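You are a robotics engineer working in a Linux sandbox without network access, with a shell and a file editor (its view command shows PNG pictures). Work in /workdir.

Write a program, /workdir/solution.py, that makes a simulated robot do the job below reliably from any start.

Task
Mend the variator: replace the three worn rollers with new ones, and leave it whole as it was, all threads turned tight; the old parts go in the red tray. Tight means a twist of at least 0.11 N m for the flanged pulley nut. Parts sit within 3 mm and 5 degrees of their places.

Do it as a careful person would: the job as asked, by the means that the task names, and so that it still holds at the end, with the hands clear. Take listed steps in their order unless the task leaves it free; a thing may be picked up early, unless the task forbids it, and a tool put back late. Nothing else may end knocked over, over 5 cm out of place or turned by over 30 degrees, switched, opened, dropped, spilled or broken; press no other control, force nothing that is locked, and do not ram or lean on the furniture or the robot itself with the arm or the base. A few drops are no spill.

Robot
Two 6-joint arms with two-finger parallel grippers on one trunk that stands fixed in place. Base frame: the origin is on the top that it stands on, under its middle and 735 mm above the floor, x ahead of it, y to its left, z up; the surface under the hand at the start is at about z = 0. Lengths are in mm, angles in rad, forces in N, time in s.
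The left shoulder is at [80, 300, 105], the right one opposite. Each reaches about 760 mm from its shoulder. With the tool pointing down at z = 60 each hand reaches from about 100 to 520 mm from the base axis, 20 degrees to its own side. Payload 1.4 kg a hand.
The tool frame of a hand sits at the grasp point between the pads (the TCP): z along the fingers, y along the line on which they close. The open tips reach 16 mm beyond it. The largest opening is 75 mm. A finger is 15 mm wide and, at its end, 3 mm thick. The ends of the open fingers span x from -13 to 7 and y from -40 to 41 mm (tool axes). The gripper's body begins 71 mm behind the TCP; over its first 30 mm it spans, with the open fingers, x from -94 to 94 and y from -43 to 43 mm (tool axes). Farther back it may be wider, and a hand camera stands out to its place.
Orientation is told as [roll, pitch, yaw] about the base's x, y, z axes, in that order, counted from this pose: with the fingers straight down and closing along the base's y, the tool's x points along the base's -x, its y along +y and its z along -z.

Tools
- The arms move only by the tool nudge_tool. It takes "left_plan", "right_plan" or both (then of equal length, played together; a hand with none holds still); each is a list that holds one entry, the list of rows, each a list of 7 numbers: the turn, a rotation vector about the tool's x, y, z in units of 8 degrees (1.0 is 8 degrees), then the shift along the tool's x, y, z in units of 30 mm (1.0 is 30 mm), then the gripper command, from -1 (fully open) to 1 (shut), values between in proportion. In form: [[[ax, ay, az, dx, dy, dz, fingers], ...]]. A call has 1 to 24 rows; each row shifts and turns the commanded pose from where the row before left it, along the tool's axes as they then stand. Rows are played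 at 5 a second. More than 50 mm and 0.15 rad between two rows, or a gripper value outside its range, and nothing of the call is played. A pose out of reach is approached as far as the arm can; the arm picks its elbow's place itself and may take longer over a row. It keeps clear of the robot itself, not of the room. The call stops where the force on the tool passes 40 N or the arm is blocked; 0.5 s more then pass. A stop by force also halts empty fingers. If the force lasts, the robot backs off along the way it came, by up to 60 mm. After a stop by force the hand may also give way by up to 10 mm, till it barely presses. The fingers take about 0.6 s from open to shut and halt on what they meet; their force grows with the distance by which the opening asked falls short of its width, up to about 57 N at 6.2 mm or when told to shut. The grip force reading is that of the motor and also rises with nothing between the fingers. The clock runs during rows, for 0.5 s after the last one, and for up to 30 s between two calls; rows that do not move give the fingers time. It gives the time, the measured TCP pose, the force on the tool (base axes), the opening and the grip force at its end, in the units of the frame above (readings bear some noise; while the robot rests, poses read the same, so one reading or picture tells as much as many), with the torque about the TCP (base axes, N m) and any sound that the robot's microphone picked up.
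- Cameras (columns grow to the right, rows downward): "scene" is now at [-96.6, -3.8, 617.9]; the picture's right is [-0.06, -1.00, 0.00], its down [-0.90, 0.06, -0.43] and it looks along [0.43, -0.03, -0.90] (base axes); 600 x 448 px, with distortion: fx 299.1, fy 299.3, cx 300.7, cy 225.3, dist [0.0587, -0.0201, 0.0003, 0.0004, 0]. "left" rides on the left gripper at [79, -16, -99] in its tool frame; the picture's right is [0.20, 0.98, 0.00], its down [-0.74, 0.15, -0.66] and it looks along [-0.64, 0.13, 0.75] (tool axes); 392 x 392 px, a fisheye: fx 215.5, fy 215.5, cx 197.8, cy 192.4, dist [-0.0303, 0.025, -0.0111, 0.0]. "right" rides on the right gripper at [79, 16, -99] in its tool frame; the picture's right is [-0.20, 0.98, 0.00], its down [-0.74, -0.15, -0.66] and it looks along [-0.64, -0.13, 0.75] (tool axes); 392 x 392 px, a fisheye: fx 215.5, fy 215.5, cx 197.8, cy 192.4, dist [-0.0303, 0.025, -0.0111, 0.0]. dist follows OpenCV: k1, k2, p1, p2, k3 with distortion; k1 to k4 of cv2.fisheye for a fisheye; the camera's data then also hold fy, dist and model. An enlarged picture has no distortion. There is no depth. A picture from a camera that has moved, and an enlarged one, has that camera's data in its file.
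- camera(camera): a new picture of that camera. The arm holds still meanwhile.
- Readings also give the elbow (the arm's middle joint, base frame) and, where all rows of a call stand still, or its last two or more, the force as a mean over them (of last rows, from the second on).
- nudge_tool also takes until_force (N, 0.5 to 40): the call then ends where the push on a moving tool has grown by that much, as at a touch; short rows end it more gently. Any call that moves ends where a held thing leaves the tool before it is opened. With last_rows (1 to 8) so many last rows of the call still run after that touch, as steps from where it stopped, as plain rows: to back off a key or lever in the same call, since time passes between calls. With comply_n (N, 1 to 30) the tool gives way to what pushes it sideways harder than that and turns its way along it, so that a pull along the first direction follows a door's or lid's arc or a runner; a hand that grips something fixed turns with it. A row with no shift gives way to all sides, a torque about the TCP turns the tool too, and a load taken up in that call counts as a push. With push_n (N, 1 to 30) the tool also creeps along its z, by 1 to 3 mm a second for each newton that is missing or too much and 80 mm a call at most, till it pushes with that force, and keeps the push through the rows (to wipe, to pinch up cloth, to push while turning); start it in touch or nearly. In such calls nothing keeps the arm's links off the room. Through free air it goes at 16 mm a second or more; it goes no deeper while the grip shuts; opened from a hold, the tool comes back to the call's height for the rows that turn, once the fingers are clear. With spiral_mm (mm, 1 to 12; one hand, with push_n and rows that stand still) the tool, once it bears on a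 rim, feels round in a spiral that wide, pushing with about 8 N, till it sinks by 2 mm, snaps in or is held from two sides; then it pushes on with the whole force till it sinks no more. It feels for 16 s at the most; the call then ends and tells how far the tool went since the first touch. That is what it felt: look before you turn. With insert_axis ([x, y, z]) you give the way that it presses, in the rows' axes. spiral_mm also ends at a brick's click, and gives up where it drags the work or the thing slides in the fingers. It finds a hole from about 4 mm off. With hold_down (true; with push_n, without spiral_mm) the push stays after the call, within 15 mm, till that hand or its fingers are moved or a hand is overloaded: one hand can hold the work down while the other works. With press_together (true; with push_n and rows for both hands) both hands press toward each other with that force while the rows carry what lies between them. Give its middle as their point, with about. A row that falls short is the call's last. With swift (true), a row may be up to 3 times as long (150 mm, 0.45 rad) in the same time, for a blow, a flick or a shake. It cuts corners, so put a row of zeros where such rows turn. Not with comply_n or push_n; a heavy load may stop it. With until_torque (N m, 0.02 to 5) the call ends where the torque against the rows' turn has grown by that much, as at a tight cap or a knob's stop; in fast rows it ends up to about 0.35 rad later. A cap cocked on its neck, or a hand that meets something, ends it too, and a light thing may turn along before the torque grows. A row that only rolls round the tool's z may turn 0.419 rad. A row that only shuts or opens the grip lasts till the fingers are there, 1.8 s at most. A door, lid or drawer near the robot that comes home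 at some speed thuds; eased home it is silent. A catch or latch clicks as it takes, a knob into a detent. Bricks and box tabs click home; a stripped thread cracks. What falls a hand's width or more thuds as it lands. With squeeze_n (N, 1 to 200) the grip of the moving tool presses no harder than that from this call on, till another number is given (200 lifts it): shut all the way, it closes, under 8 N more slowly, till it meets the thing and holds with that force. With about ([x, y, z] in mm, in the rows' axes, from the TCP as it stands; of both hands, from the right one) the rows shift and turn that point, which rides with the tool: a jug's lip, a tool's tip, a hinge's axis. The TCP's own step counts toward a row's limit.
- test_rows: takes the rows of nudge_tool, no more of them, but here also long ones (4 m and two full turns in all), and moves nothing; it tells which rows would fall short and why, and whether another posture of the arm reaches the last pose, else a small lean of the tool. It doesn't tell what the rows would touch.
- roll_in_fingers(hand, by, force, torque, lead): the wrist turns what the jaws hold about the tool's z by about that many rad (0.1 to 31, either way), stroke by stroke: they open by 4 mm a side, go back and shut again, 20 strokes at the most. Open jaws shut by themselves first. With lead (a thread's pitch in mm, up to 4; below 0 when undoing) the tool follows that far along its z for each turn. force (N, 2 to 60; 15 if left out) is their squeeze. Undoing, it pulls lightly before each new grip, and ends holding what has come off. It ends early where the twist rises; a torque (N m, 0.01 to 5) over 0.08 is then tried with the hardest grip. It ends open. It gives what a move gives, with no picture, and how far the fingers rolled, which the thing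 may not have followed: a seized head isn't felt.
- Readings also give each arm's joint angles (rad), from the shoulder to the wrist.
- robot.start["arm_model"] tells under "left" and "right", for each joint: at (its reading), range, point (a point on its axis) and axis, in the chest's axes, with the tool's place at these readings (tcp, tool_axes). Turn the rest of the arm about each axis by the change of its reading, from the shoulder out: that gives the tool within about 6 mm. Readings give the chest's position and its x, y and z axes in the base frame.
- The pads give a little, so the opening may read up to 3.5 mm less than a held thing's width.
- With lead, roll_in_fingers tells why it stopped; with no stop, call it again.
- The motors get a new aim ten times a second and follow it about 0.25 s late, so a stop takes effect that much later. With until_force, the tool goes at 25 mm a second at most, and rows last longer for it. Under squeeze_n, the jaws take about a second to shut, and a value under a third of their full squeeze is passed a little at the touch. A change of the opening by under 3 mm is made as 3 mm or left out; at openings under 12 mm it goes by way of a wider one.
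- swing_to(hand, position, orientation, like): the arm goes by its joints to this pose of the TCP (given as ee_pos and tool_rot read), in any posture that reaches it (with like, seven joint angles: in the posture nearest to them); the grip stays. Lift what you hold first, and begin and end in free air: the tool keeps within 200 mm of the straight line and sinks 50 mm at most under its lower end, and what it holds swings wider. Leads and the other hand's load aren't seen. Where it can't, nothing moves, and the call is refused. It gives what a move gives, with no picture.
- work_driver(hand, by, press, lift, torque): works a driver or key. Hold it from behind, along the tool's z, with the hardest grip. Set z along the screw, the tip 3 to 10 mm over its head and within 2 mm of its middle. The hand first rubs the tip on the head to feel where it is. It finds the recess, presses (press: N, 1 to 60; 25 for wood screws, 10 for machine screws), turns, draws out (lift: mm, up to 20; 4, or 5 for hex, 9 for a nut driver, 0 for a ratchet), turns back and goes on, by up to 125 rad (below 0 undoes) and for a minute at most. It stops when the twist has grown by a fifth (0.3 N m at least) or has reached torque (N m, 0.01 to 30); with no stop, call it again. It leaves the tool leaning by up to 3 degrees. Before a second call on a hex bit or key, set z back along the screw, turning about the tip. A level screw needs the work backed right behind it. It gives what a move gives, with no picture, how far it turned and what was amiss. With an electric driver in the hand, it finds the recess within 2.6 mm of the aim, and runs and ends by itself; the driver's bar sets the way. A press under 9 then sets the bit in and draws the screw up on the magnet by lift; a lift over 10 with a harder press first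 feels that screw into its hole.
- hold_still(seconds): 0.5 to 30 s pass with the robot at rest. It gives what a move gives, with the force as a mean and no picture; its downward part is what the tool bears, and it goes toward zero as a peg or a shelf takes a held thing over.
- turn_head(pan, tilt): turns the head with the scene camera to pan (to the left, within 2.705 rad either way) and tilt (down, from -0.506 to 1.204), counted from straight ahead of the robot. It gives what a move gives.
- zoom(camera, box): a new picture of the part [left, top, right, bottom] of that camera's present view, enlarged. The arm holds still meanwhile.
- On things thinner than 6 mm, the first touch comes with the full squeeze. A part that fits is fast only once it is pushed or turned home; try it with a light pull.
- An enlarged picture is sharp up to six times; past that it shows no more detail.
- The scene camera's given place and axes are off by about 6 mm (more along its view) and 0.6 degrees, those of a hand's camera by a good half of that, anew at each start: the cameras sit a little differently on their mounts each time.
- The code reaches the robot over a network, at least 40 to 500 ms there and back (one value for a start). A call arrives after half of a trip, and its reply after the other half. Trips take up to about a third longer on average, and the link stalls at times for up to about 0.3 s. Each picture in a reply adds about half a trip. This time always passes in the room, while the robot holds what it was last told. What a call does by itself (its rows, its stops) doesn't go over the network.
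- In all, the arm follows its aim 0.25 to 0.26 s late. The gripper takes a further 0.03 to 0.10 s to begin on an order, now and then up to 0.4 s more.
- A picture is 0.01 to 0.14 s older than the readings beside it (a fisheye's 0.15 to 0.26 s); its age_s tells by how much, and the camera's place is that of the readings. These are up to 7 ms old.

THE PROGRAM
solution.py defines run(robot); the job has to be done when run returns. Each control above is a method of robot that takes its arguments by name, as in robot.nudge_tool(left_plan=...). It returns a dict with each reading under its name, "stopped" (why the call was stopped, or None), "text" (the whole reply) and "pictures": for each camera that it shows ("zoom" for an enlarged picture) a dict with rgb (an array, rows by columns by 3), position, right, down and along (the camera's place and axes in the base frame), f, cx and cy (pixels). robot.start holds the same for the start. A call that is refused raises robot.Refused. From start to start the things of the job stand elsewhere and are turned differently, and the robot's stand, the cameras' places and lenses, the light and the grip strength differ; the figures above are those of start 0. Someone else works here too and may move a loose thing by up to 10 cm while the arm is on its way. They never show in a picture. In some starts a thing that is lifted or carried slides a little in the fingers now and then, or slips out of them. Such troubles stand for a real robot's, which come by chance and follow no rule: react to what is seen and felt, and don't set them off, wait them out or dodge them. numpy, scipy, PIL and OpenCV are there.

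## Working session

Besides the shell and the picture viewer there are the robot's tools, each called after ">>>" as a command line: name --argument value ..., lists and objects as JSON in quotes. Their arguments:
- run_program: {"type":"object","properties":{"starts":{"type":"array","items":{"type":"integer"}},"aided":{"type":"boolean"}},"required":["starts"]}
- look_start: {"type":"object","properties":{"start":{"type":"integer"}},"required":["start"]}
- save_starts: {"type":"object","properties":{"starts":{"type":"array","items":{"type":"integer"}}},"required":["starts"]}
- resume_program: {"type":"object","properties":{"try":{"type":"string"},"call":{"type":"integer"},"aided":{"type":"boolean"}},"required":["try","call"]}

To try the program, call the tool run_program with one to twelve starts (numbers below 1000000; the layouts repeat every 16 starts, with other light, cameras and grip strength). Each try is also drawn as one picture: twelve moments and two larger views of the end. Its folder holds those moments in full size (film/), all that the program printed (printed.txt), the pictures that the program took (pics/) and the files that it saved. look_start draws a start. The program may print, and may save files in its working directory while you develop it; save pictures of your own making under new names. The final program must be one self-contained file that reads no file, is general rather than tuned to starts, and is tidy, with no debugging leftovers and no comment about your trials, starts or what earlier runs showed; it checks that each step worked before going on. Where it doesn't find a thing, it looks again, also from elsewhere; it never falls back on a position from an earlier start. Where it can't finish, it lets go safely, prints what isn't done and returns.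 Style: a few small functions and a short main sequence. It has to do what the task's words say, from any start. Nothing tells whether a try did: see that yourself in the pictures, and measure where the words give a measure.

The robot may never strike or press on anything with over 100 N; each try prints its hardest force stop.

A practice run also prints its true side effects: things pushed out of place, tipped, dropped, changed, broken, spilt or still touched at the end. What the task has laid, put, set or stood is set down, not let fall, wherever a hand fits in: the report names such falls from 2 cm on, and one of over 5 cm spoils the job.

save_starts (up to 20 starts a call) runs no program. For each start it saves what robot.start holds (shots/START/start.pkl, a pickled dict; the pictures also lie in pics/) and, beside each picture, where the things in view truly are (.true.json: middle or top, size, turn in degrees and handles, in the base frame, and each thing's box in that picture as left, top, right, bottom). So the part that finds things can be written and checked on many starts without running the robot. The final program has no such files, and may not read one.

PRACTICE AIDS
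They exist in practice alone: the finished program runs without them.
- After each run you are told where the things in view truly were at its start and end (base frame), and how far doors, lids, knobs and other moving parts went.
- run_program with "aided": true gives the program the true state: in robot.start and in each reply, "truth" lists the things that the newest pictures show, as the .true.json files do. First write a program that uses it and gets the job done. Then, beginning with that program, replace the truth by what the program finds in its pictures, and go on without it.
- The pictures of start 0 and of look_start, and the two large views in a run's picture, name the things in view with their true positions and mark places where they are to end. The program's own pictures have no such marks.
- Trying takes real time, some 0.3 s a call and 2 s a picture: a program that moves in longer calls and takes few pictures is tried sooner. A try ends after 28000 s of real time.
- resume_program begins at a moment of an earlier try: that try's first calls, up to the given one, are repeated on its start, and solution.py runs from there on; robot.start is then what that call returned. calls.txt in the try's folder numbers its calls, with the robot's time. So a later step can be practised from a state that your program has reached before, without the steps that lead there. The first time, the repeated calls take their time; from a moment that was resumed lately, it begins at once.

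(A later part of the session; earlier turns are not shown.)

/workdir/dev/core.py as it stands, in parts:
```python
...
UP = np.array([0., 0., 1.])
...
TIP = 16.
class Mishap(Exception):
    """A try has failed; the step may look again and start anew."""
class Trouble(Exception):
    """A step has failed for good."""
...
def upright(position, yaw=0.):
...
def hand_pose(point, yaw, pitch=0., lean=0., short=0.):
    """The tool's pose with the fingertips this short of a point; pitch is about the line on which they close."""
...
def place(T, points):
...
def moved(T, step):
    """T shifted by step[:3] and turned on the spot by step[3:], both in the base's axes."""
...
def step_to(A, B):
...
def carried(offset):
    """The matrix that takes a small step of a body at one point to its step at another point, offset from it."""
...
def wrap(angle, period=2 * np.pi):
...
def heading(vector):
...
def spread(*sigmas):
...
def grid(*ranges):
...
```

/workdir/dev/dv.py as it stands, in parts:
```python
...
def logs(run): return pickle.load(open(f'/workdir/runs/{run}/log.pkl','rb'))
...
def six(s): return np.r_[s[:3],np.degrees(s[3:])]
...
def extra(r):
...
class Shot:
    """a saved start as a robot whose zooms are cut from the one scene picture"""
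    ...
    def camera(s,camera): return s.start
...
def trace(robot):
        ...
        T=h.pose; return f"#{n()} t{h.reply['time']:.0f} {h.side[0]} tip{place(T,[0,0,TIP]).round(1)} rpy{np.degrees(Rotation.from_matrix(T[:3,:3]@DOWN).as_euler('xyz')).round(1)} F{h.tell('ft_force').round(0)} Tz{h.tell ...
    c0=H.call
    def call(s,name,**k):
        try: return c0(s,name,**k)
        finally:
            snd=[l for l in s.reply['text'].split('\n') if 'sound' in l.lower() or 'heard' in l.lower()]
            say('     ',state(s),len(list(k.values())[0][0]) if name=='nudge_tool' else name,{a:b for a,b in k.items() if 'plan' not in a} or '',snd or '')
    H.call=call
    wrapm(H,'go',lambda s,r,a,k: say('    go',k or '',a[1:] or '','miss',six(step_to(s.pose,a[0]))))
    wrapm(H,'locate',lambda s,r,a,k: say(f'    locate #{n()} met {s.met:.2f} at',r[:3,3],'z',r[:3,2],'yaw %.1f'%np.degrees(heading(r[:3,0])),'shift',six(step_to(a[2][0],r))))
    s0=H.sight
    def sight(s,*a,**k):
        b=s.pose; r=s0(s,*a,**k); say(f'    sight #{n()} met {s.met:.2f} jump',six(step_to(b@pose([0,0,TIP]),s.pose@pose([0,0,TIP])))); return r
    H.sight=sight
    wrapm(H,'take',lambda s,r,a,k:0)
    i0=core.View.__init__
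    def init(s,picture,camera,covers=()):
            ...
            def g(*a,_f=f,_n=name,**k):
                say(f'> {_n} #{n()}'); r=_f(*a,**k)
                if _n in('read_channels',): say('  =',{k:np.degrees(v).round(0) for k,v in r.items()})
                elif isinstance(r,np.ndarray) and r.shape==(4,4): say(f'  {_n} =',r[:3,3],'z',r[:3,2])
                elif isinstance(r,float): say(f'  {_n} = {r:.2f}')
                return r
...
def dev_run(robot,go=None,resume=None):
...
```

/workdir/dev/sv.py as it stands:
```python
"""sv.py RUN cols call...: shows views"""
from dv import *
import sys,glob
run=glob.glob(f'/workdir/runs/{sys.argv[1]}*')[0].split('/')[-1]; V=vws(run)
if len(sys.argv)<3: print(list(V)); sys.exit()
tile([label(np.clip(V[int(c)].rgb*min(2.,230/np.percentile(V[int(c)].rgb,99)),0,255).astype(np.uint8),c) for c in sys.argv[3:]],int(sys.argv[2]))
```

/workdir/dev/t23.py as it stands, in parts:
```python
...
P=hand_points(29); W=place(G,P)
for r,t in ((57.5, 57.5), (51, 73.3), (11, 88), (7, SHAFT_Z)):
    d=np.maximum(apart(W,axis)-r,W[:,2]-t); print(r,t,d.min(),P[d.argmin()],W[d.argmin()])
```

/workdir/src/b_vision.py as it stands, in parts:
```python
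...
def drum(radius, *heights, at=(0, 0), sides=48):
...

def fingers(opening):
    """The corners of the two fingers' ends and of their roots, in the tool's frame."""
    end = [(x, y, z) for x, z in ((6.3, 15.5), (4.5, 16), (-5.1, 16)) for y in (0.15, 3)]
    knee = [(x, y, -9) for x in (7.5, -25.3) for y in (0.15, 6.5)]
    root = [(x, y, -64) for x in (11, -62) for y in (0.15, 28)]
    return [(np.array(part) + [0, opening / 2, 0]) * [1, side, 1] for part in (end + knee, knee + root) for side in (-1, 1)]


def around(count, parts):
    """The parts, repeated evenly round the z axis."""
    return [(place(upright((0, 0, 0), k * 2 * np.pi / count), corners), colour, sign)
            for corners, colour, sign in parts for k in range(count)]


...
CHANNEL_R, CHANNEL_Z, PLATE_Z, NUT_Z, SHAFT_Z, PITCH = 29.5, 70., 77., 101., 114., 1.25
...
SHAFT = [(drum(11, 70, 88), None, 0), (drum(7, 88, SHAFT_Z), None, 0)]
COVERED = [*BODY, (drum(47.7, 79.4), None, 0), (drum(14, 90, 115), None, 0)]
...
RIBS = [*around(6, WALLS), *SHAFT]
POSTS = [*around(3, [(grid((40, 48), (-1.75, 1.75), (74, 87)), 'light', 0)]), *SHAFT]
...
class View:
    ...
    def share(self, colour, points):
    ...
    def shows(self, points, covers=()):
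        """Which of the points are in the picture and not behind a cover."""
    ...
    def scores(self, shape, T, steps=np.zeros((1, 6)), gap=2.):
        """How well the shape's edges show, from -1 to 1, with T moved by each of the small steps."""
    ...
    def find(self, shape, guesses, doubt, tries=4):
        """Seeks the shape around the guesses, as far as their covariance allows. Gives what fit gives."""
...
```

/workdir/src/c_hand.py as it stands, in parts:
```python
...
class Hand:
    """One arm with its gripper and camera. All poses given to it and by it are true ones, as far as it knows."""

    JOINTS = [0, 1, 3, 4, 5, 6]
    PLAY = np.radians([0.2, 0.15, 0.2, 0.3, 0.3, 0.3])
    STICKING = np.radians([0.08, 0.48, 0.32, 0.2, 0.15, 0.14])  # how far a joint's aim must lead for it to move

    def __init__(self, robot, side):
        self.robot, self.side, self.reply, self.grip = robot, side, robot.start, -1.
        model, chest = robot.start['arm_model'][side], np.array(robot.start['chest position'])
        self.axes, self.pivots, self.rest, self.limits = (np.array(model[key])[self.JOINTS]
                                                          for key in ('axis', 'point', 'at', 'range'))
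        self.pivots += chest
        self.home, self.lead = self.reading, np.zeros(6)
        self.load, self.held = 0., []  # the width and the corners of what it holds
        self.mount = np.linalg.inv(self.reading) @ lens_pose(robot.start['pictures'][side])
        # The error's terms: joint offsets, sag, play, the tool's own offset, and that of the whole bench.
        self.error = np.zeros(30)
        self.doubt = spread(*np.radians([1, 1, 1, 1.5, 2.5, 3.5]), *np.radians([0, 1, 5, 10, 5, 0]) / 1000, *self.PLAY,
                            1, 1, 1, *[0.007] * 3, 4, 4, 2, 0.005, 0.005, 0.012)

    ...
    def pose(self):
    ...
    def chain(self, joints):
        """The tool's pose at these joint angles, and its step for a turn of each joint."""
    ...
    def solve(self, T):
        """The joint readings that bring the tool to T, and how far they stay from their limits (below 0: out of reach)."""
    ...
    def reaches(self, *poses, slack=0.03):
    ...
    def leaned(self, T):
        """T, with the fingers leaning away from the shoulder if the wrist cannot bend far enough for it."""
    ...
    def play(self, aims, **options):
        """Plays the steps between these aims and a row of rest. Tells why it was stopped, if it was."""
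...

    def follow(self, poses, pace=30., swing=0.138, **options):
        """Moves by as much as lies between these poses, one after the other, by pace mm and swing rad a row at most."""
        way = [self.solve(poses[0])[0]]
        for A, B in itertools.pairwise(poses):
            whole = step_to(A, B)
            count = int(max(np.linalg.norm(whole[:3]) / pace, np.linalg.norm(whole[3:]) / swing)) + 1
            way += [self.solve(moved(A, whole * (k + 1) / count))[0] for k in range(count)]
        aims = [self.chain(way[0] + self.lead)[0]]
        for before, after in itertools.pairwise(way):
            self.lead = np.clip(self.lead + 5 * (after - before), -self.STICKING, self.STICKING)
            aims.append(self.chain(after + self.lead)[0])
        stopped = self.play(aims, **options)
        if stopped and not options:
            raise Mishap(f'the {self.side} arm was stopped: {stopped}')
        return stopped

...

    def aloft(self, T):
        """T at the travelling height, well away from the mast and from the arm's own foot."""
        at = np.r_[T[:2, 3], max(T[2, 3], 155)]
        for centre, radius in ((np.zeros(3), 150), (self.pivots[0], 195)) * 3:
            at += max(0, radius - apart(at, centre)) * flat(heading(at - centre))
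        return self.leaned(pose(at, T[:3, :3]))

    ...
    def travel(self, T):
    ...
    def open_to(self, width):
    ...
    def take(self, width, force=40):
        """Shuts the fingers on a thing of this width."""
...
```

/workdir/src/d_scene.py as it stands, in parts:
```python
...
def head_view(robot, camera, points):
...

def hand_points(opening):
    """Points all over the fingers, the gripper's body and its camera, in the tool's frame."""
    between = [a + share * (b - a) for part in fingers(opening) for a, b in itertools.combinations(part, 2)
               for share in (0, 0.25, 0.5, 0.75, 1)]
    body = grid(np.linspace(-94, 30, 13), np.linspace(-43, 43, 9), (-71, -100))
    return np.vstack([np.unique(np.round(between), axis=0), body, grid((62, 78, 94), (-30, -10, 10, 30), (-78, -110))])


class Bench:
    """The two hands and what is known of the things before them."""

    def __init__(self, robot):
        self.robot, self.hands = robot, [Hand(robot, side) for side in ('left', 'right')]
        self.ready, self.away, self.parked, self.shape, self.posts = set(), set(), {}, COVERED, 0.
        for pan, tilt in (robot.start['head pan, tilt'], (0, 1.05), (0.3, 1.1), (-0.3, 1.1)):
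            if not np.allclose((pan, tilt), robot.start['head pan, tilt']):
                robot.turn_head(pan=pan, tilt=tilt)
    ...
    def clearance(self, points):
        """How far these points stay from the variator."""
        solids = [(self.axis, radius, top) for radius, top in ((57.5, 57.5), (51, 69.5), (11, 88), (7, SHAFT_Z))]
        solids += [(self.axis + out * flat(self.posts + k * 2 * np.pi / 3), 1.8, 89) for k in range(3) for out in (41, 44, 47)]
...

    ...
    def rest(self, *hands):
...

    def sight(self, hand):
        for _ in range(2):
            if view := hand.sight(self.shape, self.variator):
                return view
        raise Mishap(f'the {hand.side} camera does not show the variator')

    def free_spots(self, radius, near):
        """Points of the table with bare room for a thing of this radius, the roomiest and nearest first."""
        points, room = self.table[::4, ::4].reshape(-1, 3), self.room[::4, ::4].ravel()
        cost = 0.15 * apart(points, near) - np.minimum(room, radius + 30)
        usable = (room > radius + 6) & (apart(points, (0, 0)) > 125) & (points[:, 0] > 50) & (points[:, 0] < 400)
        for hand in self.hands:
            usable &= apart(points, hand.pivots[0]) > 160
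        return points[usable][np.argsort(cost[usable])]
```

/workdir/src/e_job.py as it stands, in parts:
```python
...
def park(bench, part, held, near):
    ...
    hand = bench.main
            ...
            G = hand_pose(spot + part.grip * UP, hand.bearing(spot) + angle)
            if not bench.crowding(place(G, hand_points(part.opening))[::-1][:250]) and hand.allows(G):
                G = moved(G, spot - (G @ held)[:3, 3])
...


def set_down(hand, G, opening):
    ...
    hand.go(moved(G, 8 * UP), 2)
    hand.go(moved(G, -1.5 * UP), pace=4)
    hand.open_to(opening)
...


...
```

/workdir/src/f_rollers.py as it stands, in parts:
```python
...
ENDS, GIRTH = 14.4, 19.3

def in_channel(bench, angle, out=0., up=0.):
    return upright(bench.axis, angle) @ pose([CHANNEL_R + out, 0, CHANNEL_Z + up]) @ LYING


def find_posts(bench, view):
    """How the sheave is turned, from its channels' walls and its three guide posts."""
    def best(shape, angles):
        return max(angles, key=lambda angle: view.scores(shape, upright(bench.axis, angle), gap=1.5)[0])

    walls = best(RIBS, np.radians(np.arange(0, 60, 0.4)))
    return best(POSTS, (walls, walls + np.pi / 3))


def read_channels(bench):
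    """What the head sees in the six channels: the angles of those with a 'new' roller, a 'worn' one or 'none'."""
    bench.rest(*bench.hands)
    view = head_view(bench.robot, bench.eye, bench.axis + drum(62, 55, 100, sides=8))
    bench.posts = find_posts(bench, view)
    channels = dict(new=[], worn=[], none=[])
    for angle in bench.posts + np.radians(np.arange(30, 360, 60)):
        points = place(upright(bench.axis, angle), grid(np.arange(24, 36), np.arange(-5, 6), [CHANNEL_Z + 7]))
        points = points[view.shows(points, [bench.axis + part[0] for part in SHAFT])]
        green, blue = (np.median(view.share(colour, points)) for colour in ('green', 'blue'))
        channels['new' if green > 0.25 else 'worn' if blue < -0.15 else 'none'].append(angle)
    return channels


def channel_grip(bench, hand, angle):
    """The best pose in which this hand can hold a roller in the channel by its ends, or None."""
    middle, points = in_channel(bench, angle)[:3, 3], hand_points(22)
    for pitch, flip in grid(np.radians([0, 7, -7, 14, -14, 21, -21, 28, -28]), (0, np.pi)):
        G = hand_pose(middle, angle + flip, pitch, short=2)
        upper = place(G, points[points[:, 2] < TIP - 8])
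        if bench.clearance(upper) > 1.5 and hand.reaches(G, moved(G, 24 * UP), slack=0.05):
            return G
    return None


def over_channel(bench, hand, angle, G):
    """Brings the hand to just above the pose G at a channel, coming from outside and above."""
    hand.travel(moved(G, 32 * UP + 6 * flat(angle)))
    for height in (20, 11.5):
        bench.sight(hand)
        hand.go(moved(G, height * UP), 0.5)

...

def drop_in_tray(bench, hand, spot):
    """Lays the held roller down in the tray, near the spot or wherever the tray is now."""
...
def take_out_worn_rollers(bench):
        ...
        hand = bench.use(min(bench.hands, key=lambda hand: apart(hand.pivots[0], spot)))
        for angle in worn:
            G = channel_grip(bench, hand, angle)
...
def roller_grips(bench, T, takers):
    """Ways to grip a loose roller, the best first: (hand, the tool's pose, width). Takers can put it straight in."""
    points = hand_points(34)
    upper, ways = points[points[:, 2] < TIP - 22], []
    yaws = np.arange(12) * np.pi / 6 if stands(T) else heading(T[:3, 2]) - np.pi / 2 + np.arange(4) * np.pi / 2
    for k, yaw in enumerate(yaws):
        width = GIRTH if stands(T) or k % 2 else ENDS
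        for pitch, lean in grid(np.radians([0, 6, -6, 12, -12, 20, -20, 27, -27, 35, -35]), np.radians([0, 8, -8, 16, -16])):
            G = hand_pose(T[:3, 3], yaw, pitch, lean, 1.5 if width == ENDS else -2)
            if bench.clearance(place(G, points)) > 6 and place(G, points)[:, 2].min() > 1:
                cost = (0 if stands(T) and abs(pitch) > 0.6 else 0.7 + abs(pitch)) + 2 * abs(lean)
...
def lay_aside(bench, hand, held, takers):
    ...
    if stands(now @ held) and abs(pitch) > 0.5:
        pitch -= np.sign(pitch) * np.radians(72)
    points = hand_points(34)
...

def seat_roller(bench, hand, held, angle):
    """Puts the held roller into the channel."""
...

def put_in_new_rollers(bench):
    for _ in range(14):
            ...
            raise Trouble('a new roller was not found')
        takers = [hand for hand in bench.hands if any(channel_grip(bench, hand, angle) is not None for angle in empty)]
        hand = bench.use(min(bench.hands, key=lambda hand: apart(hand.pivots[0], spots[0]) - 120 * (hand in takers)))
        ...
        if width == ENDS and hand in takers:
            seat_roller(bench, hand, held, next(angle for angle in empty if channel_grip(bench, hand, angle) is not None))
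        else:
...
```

View /workdir/pics/a.png

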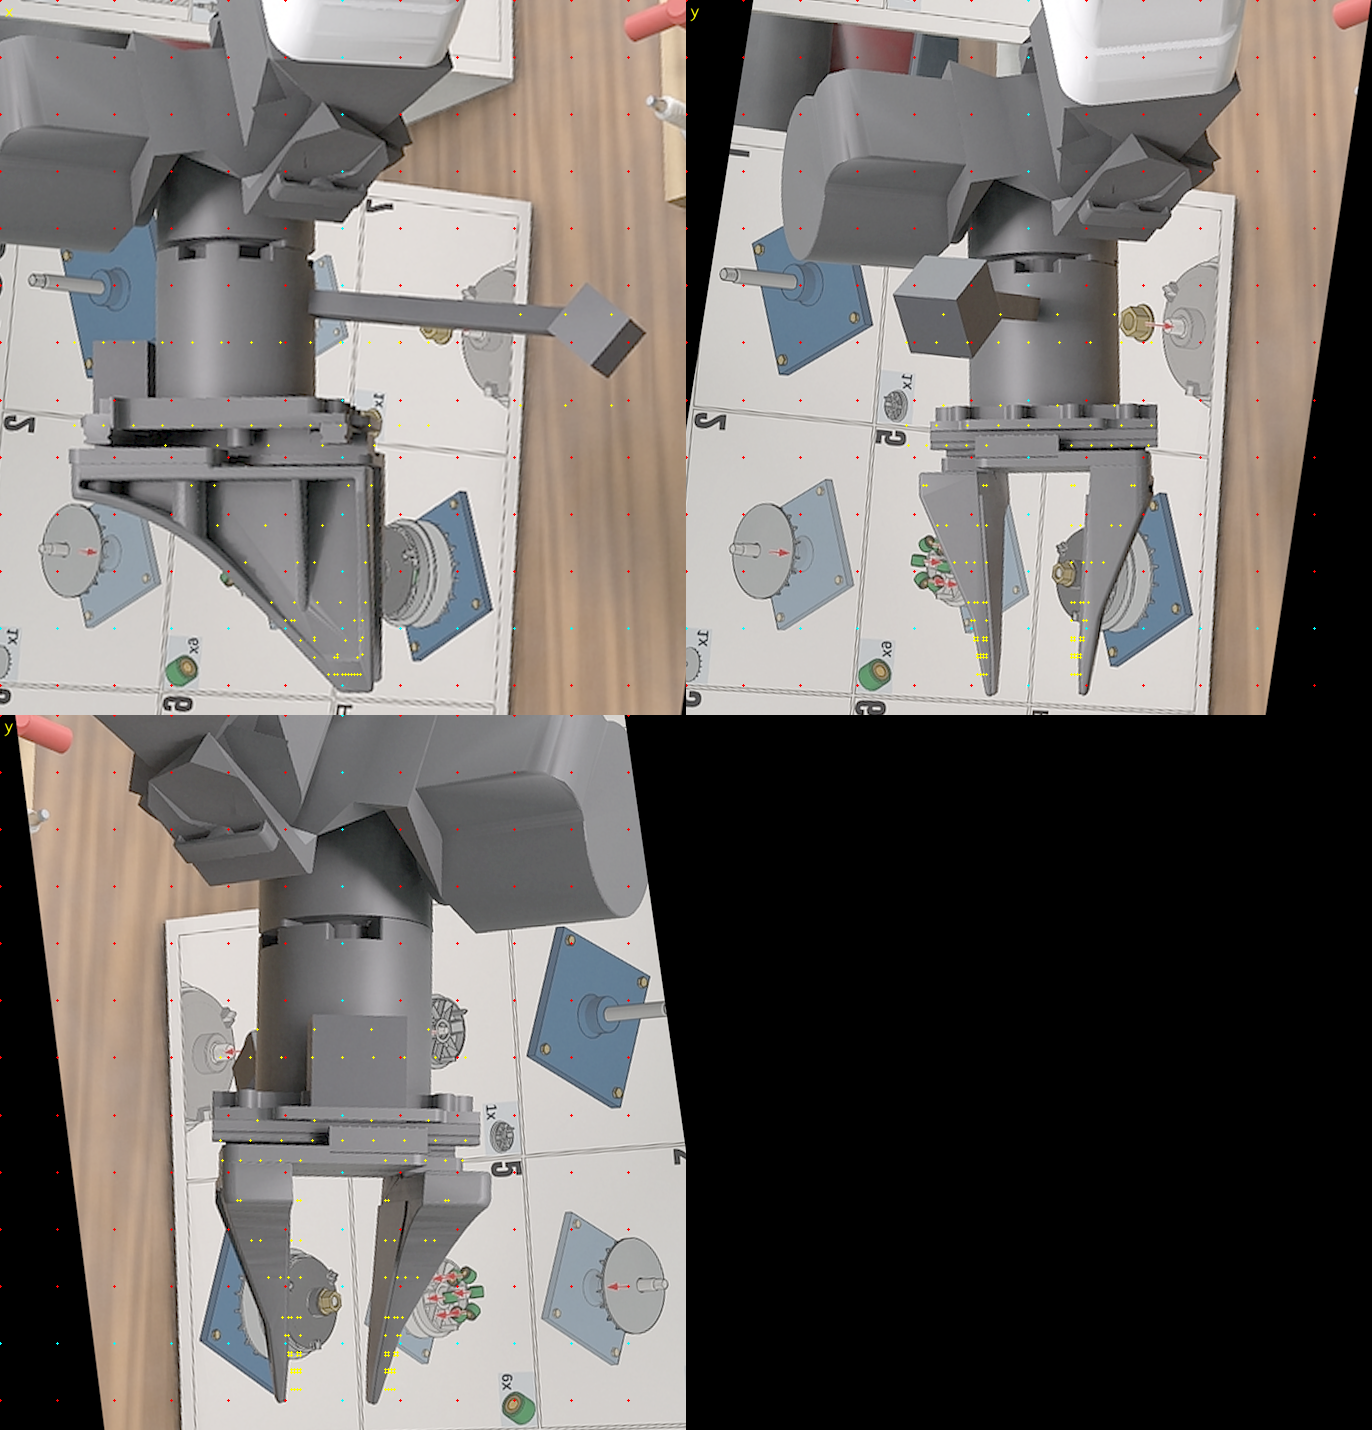

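```bash
cd /workdir
python3 - <<'E'
def sub(p,a,b,new):
    s=open(p).read(); i=s.index(a); j=s.index(b,i) if b else len(s); open(p,'w').write(s[:i]+new+s[j:])
def rep(p,a,b):
    s=open(p).read(); assert a in s,a; open(p,'w').write(s.replace(a,b))
B,C,D,E,F='src/b_vision.py','src/c_hand.py','src/d_scene.py','src/e_job.py','src/f_rollers.py'
sub(B,'def fingers','def around','''# A finger's cross-sections in the tool's frame: z, least x, most x, thickness.
FINGER = np.array([(16, -5.1, 4.5, 3), (15.5, -5.5, 6.3, 3), (-9, -25.3, 7.5, 6.5), (-29, -44, 9, 15),
                   (-41, -62, 10, 20), (-52, -98, 11, 25), (-68, -98, 11, 26)])


def fingers(opening):
    """The corners of the two fingers' convex pieces in the tool's frame, beginning with their ends."""
    return [np.array([(x, side * (opening / 2 + y), z) for z, *xs, thick in FINGER[a:b] for x in xs for y in (0.15, thick)])
            for a, b in ((0, 3), (2, 5), (4, 7)) for side in (-1, 1)]


def hand_points(opening, above=0):
    """Points all over the fingers from this far above their tips, the gripper's body and its camera."""
    cuts = [[np.interp(-z, -FINGER[:, 0], column) for column in FINGER.T] for z in np.arange(TIP - above, -68, -3)]
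    points = [grid(np.linspace(low, high, int(high - low) // 5 + 2), side * (opening / 2 + np.array([0, thick / 2, thick])), [z])
              for z, low, high, thick in cuts for side in (-1, 1)]
    body = grid(np.linspace(-94, 15, 12), np.linspace(-43, 43, 9), (-68, -100))
    return np.vstack([*points, body, grid((64, 82, 100), (-32, -11, 11, 32), (-86, -118))])


''')
sub(D,'def hand_points','class Bench','')
rep(C,"  # how far a joint's aim must lead for it to move\n","  # how far a joint's aim must lead for it to move\n    JUMPS = np.radians([0, 1, 0, 0, 0.5, 0])  # a joint that starts with a jump is not used for less than this\n")
rep(C,"self.home, self.lead = self.reading, np.zeros(6)","self.home, self.goal, self.lead = self.reading, self.reading, np.zeros(6)")
sub(C,'    def follow','    def aloft','''    def spare(self, way):
        """The way in joint angles, with the jumpy joints left still if they would barely move."""
        still = np.ptp(way, axis=0) < self.JUMPS
        T, J = self.chain(way[-1])
        J = np.diag([1, 1, 1, 30, 30, 30]) @ carried(TIP * T[:3, 2]) @ J
        dropped = (way - way[0]) * still
        return way - dropped + dropped @ (np.linalg.pinv(J * ~still) @ J).T

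    def follow(self, poses, pace=30., swing=0.138, **options):
        """Moves by as much as lies between these poses, one after the other, by pace mm and swing rad a row at most."""
        way, self.goal = [self.solve(poses[0])[0]], poses[-1]
        for A, B in itertools.pairwise(poses):
            whole = step_to(A, B)
            count = int(max(np.linalg.norm(whole[:3]) / pace, np.linalg.norm(whole[3:]) / swing)) + 1
            way += [self.solve(moved(A, whole * (k + 1) / count))[0] for k in range(count)]
        aims = [self.chain(way[0] + self.lead)[0]]
        for before, after in itertools.pairwise(self.spare(np.array(way))):
            self.lead = np.clip(self.lead + 5 * (after - before), -self.STICKING, self.STICKING)
            aims.append(self.chain(after + self.lead)[0])
        stopped = self.play(aims, **options)
        if stopped and not options:
            raise Mishap(f'the {self.side} arm was stopped: {stopped}')
        return stopped

    @property
    def miss(self):
        """The step from where the fingertips are to where they were last sent."""
        return step_to(self.pose @ pose(TIP * UP), self.goal @ pose(TIP * UP))

    def lift(self, height, pace=8.):
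        pressed = moved(self.pose, min(0, self.miss[2]) * UP)
        self.follow([pressed, self.leaned(moved(self.pose, height * UP))], pace)

    def go(self, T, within=np.inf, pace=8.):
        """Moves straight to T. The joints stick, so till it is that near, it rises a little and comes down again."""
        self.follow([self.pose, T], pace)
        for _ in range(4):
            if np.linalg.norm(self.miss * [1, 1, 0.4, 8, 8, 25]) < within:
                return
            self.follow([self.pose, moved(T, 6 * UP), T], 4)
            if self.miss[2] < -3.5:
                raise Mishap(f'something is in the way of the {self.side} hand')

''')
sub(D,'    def sight','    def free_spots','''    def sight(self, hand):
        """Renews the hand's errors and, while the variator is open, how its sheave is turned."""
        view = hand.sight(self.shape, self.variator) or hand.sight(self.shape, self.variator)
        if not view:
            raise Mishap(f'the {hand.side} camera does not show the variator')
        if self.shape is not COVERED:
            T, _, met = view.find(RIBS, [upright(self.axis, self.posts)], spread(*[0.2] * 3, 1e-3, 1e-3, 0.08))
            self.posts = heading(T[:3, 0]) if met > 0.4 else self.posts
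        return view

    def channel(self, k):
        """The frame of a roller's place, with x outward along its channel."""
        return upright(self.axis, self.posts + np.radians(30 + 60 * k)) @ pose([CHANNEL_R, 0, CHANNEL_Z])

''')
rep(D,"((57.5, 57.5), (51, 69.5), (11, 88), (7, SHAFT_Z))","((57.5, 57.5), (51, 73.3), (11, 88), (7, SHAFT_Z))")
rep(E,"hand_points(part.opening))[::-1][:250])","hand_points(part.opening, 20)))")
rep(E,"moved(G, -1.5 * UP), pace=4","moved(G, -2.5 * UP), pace=4")
sub(F,'def in_channel','def drop_in_tray','''def find_posts(bench, view):
    """How the sheave is turned, from its channels' walls and its three guide posts."""
    def best(shape, angles):
        return max(angles, key=lambda angle: view.scores(shape, upright(bench.axis, angle), gap=1.5)[0])

    walls = best(RIBS, np.radians(np.arange(0, 60, 0.4)))
    return bench.posts + wrap(best(POSTS, (walls, walls + np.pi / 3)) - bench.posts, 2 * np.pi / 3)


def read_channels(bench):
    """What the head sees in the six channels: which hold a 'new' roller, a 'worn' one or 'none'."""
    bench.rest(*bench.hands)
    view = head_view(bench.robot, bench.eye, bench.axis + drum(62, 55, 100, sides=8))
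    bench.posts = find_posts(bench, view)
    channels = dict(new=[], worn=[], none=[])
    for k in range(6):
        points = place(bench.channel(k), grid(np.arange(-5, 6), np.arange(-5, 6), [7]))
        points = points[view.shows(points, [bench.axis + part[0] for part in SHAFT])]
        green, blue = (np.median(view.share(colour, points)) for colour in ('green', 'blue'))
        channels['new' if green > 0.25 else 'worn' if blue < -0.15 else 'none'].append(k)
    return channels


def channel_grip(bench, hand, k):
    """The best pose, in the channel's frame, in which this hand can hold a roller by its ends there, or None."""
    frame, ways = bench.channel(k), []
    shut, wide = hand_points(15, 6), hand_points(22, 6)
    for pitch, flip in grid(np.radians(np.arange(-28, 29, 4)), (0, np.pi)):
        grip = hand_pose((0, 0, 0), flip, pitch, short=2 + 5 * abs(np.tan(pitch)))
        room = min(bench.clearance(place(frame @ grip, shut)), 1.5 + bench.clearance(place(frame @ grip, wide)), 3.5)
        ways.append((2 * abs(pitch) - room, grip))
    for cost, grip in sorted(ways, key=lambda way: way[0]):
        if cost < 0 and hand.reaches(frame @ grip, moved(frame @ grip, 24 * UP), slack=0.05):
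            return grip
    return None


def enter_channel(bench, hand, k, grip, within):
    """Brings the hand from outside and above down to its grip in the channel."""
    hand.travel(bench.channel(k) @ pose([6, 0, 32]) @ grip)
    for height, near in ((22, 1.2), (13.5, 0.5)):
        bench.sight(hand)
        hand.go(bench.channel(k) @ pose(height * UP) @ grip, near)
    hand.go(bench.channel(k) @ grip, within, pace=3)


def leave_channel(bench, hand, k):
    hand.lift(16, 6)
    hand.go(hand.leaned(moved(hand.pose, 16 * UP + 6 * bench.channel(k)[:3, 0])))


''')
sub(F,'        for angle in worn:','            drop_in_tray','''        for k in worn:
            hand.open_to(22)
            enter_channel(bench, hand, k, channel_grip(bench, hand, k), 1)
            hand.take(ENDS, 30)
            hand.held = [drum(12, TIP - 9, TIP + 13)]
            leave_channel(bench, hand, k)
''')
rep(F,'''    points = hand_points(34)
    upper, ways = points[points[:, 2] < TIP - 22], []
''','''    points, upper, ways = np.vstack([hand_points(34), hand_points(15)]), hand_points(34, 22), []
''')
rep(F,"[0, 6, -6, 12, -12, 20, -20, 27, -27, 35, -35]","[0, 6, -6, 12, -12, 20, -20, 27, -27, 38, -38]")
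rep(F,"bench.clearance(place(G, points)) > 6 and place(G, points)[:, 2].min() > 1","bench.clearance(place(G, points)) > 8 and place(G, points)[:, 2].min() > 1 and place(G, upper)[:, 2].min() > 10")
rep(F,"np.radians(72)","np.radians(66)")
rep(F,'''    points = hand_points(34)
    upper = points[points[:, 2] < TIP - 15]
''','''    points, upper = hand_points(34), hand_points(34, 15)
''')
sub(F,'def seat_roller','def put_in_new','''def seat_roller(bench, hand, held, k):
    """Puts the held roller into the channel."""
    grip = channel_grip(bench, hand, k)
    grip = moved(grip, [1, 0, 0] - (grip @ held)[:3, 3])
    grip = moved(grip, max(0, 1 - place(grip, hand_points(15))[:, 2].min()) * UP)
    hand.held = [place(held, drum(10.5, -8, 8))]
    for _ in range(4):
        enter_channel(bench, hand, k, grip, np.inf)
        if hand.miss[2] > -3:
            hand.open_to(22)
            return leave_channel(bench, hand, k)
        leave_channel(bench, hand, k)
    raise Trouble('a new roller does not go into its channel')


''')
rep(F,"channel_grip(bench, hand, angle) is not None for angle in empty","channel_grip(bench, hand, k) is not None for k in empty")
rep(F,"next(angle for angle in empty if channel_grip(bench, hand, angle) is not None)","next(k for k in empty if channel_grip(bench, hand, k) is not None)")
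rep('dev/dv.py',"{k:np.degrees(v).round(0) for k,v in r.items()}","r,'posts',np.degrees(a[0].posts).round(1)")
rep('dev/dv.py',"six(step_to(s.pose,a[0]))))","six(s.miss)))")
E
python3 dev/build.py; cd dev; cat > t18.py <<'E'
from dv import *
import time
R=Shot(0); b=Bench.__new__(Bench); b.hands=[Hand(R,s) for s in('left','right')]; b.posts=np.radians(60); t=time.time()
for at in ((225,30),(275,30),(275,-20),(225,-70),(275,-120)):
    b.axis=np.array([*at,0.])
    for h in b.hands:
        o=[]
        for k in range(6):
            G=channel_grip(b,h,k)
            o.append('      --      ' if G is None else '%4d,%3d(%.1f,%.1f)'%(np.degrees(wrap(heading(G[:3,1])-np.pi/2)),np.degrees(np.arcsin(G[2,0])),*[b.clearance(place(b.channel(k)@G,hand_points(w,6))) for w in(15,22)]))
        print(at,h.side[0],*o)
print(time.time()-t,len(hand_points(15)))
E
python3 t18.py
```

```text
(225, 30) l -180,-16(3.7,2.6) -180,-16(3.7,2.6)    0,  0(4.7,2.2)    0,  0(4.7,2.2)    0,  0(4.7,2.2)    0,  0(4.7,2.2)
(225, 30) r    0, -4(4.6,2.4)    0,  0(4.7,2.2) -180,-16(3.7,2.6) -180,-16(3.7,2.6)    0,  0(4.7,2.2)    0, -4(4.6,2.4)
(275, 30) l -180,-16(3.7,2.6) -180,-16(3.7,2.6)    0,  0(4.7,2.2)    0,  0(4.7,2.2)    0,  0(4.7,2.2)    0,  0(4.7,2.2)
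(275, 30) r    0, -4(4.6,2.4)    0,  0(4.7,2.2) -180,-16(3.7,2.6) -180,-16(3.7,2.6)    0,  0(4.7,2.2)    0, -4(4.6,2.4)
(275, -20) l -180,-16(3.7,2.6) -180,-16(3.7,2.6)    0,  0(4.7,2.2)    0, -4(4.6,2.4)    0, -4(4.6,2.4)    0,  0(4.7,2.2)
(275, -20) r    0,  0(4.7,2.2)    0,  0(4.7,2.2) -180,-16(3.7,2.6) -180,-16(3.7,2.6)    0,  0(4.7,2.2)    0,  0(4.7,2.2)
(225, -70) l -180,-16(3.7,2.6) -180,-16(3.7,2.6)    0,  0(4.7,2.2)    0, -8(4.4,2.7)    0, -8(4.4,2.7)    0,  0(4.7,2.2)
(225, -70) r    0,  0(4.7,2.2)    0,  0(4.7,2.2) -180,-16(3.7,2.6) -180,-16(3.7,2.6)    0,  0(4.7,2.2)    0,  0(4.7,2.2)
(275, -120) l -180,-16(3.7,2.6) -180,-16(3.7,2.6)       --          0,-20(1.5,2.9)    0,-20(1.5,2.9)       --      
(275, -120) r    0,  0(4.7,2.2)    0,  0(4.7,2.2) -180,-16(3.7,2.6)    0,  4(4.3,2.5)    0,  0(4.7,2.2)    0,  0(4.7,2.2)
4.218656539916992 2370
```

```bash
cd /workdir; cat > solution.py <<'E'
import sys; sys.path.insert(0,'/workdir/dev')
import dv
def run(robot):
    dv.dev_run(robot)
E
cp solution.py dev/devsol.py
```

```text
(no output)
```

>>> run_program --starts '[1,2]' --aided true

```text
start 1: the program ran to its end; ended at 333 s after 182 calls; force stops 0; side effects: none; picture: runs/015_start1/film.png
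truly, at the start (base frame, mm): finned sheave middle [225.0, 30.0, 33.0], turned -90.0 degrees; sliding sheave middle [225.0, 30.0, 67.0], turned -90.0 degrees; green roller middle [152.0, 169.0, 20.0], turned 26.0 degrees; green roller middle [325.0, 66.0, 10.0], turned -89.0 degrees; green roller middle [107.0, 93.0, 10.0], turned 4.0 degrees; dark ramp plate middle [224.0, 30.0, 89.0], turned -90.0 degrees; flanged pulley nut middle [225.0, 30.0, 108.0], turned -90.0 degrees; red tray top [260.0, -143.0, 4.0], turned -87.0 degrees; new spark plug middle [310.0, 310.0, 39.0], turned -90.0 degrees; red plug boot middle [312.0, 360.0, 40.0], turned 0.0 degrees; tall head nut middle [320.0, 410.0, 32.0], turned -90.0 degrees; thick head washer middle [235.0, 310.0, 27.0], turned -90.0 degrees; tall head nut middle [275.0, 410.0, 32.0], turned -90.0 degrees; thick head washer middle [235.0, 360.0, 27.0], turned -90.0 degrees; tall head nut middle [320.0, 460.0, 32.0], turned -90.0 degrees; wooden peg board middle [250.0, 385.0, 15.0], turned -90.0 degrees
truly, at the end (base frame, mm): finned sheave middle [225.0, 30.0, 33.0], turned -89.0 degrees; steel boss middle [225.0, 30.0, 65.0], turned -89.0 degrees; sliding sheave middle [225.0, 30.0, 67.0], turned -89.0 degrees; green roller middle [152.0, 169.0, 20.0], turned 26.0 degrees; green roller middle [251.0, 16.0, 70.0], turned -29.0 degrees; green roller middle [325.0, 66.0, 10.0], turned -89.0 degrees; green roller middle [225.0, 60.0, 70.0], turned 91.0 degrees; green roller middle [107.0, 93.0, 10.0], turned 4.0 degrees; green roller middle [200.0, 15.0, 70.0], turned -149.0 degrees; dark ramp plate middle [201.0, -60.0, 15.0], turned 147.0 degrees; flanged pulley nut middle [351.0, 236.0, 7.0], turned 19.0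 degrees; worn roller middle [225.0, 0.0, 70.0], turned -89.0 degrees; worn roller middle [250.0, 45.0, 70.0], turned 31.0 degrees; worn roller middle [199.0, 44.0, 70.0], turned 151.0 degrees; red tray top [262.0, -148.0, 4.0], turned -85.0 degrees; red tray middle [262.0, -148.0, 14.0], turned -85.0 degrees
Trying again: something slipped out of the left hand.
Trying again: the left fingers shut to 14.2 mm, not 27.8.
Trying again: the left fingers shut to 14.2 mm, not 27.8.
Trying again: the left fingers shut to 14.2 mm, not 27.8.
Trying again: the left fingers shut to 14.3 mm, not 27.8.
Trying again: the left fingers shut to 14.2 mm, not 27.8.
Stopped: it went wrong too often. Not done: take the ramp plate off, lay the worn rollers in the tray, put the new rollers in, put the ramp plate on, screw the nut tight.

start 2: the program ran to its end; ended at 741 s after 360 calls; force stops 0; side effects: roller is still touched; picture: runs/015_start2/film.png
truly, at the start (base frame, mm): finned sheave middle [275.0, -20.0, 33.0], turned -90.0 degrees; sliding sheave middle [275.0, -20.0, 67.0], turned -90.0 degrees; green roller middle [358.0, 122.0, 20.0], turned -140.0 degrees; green roller middle [121.0, 27.0, 10.0], turned -85.0 degrees; green roller middle [422.0, 55.0, 10.0], turned -131.0 degrees; dark ramp plate middle [274.0, -20.0, 89.0], turned -90.0 degrees; flanged pulley nut middle [275.0, -20.0, 108.0], turned -90.0 degrees; red tray top [245.0, -203.0, 4.0], turned -118.0 degrees; red plug boot middle [362.0, 310.0, 40.0], turned 0.0 degrees; new spark plug middle [360.0, 260.0, 39.0], turned -90.0 degrees; tall head nut middle [370.0, 360.0, 32.0], turned -90.0 degrees; tall head nut middle [325.0, 360.0, 32.0], turned -90.0 degrees; thick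 head washer middle [285.0, 310.0, 27.0], turned -90.0 degrees; tall head nut middle [370.0, 410.0, 32.0], turned -90.0 degrees; thick head washer middle [285.0, 260.0, 27.0], turned -90.0 degrees; wooden peg board middle [300.0, 335.0, 15.0], turned -90.0 degrees
truly, at the end (base frame, mm): finned sheave middle [275.0, -20.0, 33.0], turned -90.0 degrees; steel boss middle [275.0, -20.0, 65.0], turned -90.0 degrees; sliding sheave middle [275.0, -20.0, 67.0], turned -90.0 degrees; green roller middle [249.0, -5.0, 70.0], turned -30.0 degrees; green roller middle [301.0, -35.0, 70.0], turned -30.0 degrees; green roller middle [401.0, 292.0, 99.0], turned -2.0 degrees; green roller middle [275.0, 9.0, 70.0], turned 90.0 degrees; green roller middle [300.0, -5.0, 70.0], turned 30.0 degrees; green roller middle [249.0, -35.0, 70.0], turned -150.0 degrees; dark ramp plate middle [115.0, -121.0, 12.0], turned -148.0 degrees; flanged pulley nut middle [330.0, -322.0, 7.0], turned -95.0 degrees; worn roller middle [204.0, -208.0, 14.0], turned -147.0 degrees; worn roller middle [240.0, -198.0, 14.0], turned 30.0 degrees; worn roller middle [265.0, -239.0, 14.0], turned 17.0 degrees; red tray top [245.0, -203.0, 4.0], turned -118.0 degrees; red plug boot middle [362.0, 310.0, 40.0], turned 0.0 degrees
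Trying again: something is in the way of the right hand.
Trying again: something is in the way of the right hand.
Trying again: something is in the way of the right hand.
Trying again: the left camera does not show the part where it should be.
Trying again: something is in the way of the left hand.
Stopped: a new roller was not found. Not done: put the new rollers in, put the ramp plate on, screw the nut tight.
```

```bash
cd /workdir; ls -l --time-style=full-iso runs/01[5-9]*/{solution.py,dbg.txt} | cut -c30-
```

```text
9 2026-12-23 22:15:54.046470868 +0000 runs/015_start1/dbg.txt
4 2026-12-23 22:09:55.989810303 +0000 runs/015_start1/solution.py
8 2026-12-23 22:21:37.945880713 +0000 runs/015_start2/dbg.txt
4 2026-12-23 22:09:56.684384768 +0000 runs/015_start2/solution.py
```

```bash
cd /workdir; sed -n '/take_off_plate/,$p' runs/015_start1/dbg.txt | cut -c1-170 | head -24; grep -c . runs/015_start1/dbg.txt; grep -n 'lip\|hud' runs/015_start1/calls.txt | head; python3 - <<'E'
import sys; sys.path.insert(0,'dev')
from dv import *
L=logs('015_start1')
for i,(n,k,r) in enumerate(L):
    if r.get('stopped') or (n=='nudge_tool' and extra(r)): print(i,n,r.get('stopped'),[l[:200] for l in extra(r)])
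E
```

```text
> take_off_plate #121
      #122 t249 l tip[344.2 240.7  31.1] rpy[ -0.1   0.2 -11.5] F[ 0.  0. -1.] Tz-0.01 w44.3  1  
      #123 t254 l tip[224.5  25.5 124.4] rpy[-0.2 -0.3 21. ] F[ 1. -1.  0.] Tz-0.02 w44.3  17  
    sight #124 met 0.95 jump [ 0.77  0.77 -0.13 -0.02  0.11  0.15]
      #125 t255 l tip[223.   24.9 103.3] rpy[-0.2 -0.1 21. ] F[ 1. -2.  1.] Tz0.02 w44.3  4  
      #126 t257 l tip[224.   25.9 104.9] rpy[-0.1 -0.1 20.8] F[ 1. -1.  1.] Tz0.04 w44.3  5  
      #127 t258 l tip[222.8  26.  102.5] rpy[ 0.  -0.2 21. ] F[ 1. -1.  2.] Tz-0.05 w44.3  5  
      #128 t260 l tip[223.7  25.6 103.7] rpy[-0.3 -0.3 21.1] F[ 1. -3.  1.] Tz-0.04 w44.3  5  
    go  (0.6,) miss [-0.29 -0.03 -0.23  0.13  0.4  -0.17]
    sight #129 met 0.94 jump [ 0.24 -0.54  0.04 -0.01 -0.06 -0.08]
      #130 t261 l tip[222.8  25.7  91.6] rpy[-0.2 -0.4 20.9] F[ 1. -2.  1.] Tz0.0 w44.3  3  
      #131 t263 l tip[223.9  25.7  91.8] rpy[-0.3 -0.4 21.1] F[ 0. -1.  0.] Tz-0.01 w44.3  5  
    go  (0.6,) miss [-0.48 -0.16 -0.35  0.12  0.51 -0.09]
      #132 t264 l tip[223.8  26.   92. ] rpy[-0.3 -0.3 21.3] F[ 1. -1.  1.] Tz-0.01 w27.4  1 {'squeeze_n': 40} 
      #133 t267 l tip[223.5  26.8 120.7] rpy[ 0.1 -0.4 21.2] F[-1.  0. -2.] Tz0.03 w27.2  10  
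> park #133
      #136 t270 l tip[165.9 -42.8 140.3] rpy[ -1.5  -2.4 -31.7] F[ 0. -1.  1.] Tz-0.02 w0.0 stopped in row 10 (left hand): the held thing left the tool; the commanded pos
> take_off_plate #136
      #137 t271 l tip[166.2 -42.6 140.3] rpy[ -1.5  -2.4 -31.7] F[0. 0. 1.] Tz0.0 w44.0  1  
      #138 t275 l tip[222.7  25.  124.1] rpy[ 0.2 -0.1 21. ] F[ 2. -2.  2.] Tz-0.02 w44.0  14  
    sight #139 met 0.82 jump [-0.68 -0.74 -0.09  0.27 -0.02 -0.09]
      #140 t276 l tip[224.1  25.1 104.4] rpy[ 0.2 -0.2 21. ] F[ 1. -1.  0.] Tz0.01 w44.0  4  
      #141 t278 l tip[222.9  25.6 102.8] rpy[ 0.3 -0.2 21. ] F[ 2. -3.  0.] Tz-0.03 w44.0  5  
      #142 t280 l tip[223.9  25.1 105.1] rpy[ 0.2 -0.2 21. ] F[ 0. -2.  0.] Tz0.02 w44.0  5  
262
136 nudge_tool stopped in row 10 (left hand): the held thing left the tool; the commanded pose is now the measured one ['stopped in row 10 (left hand): the held thing left the tool; the commanded pose is now the measured one']
```

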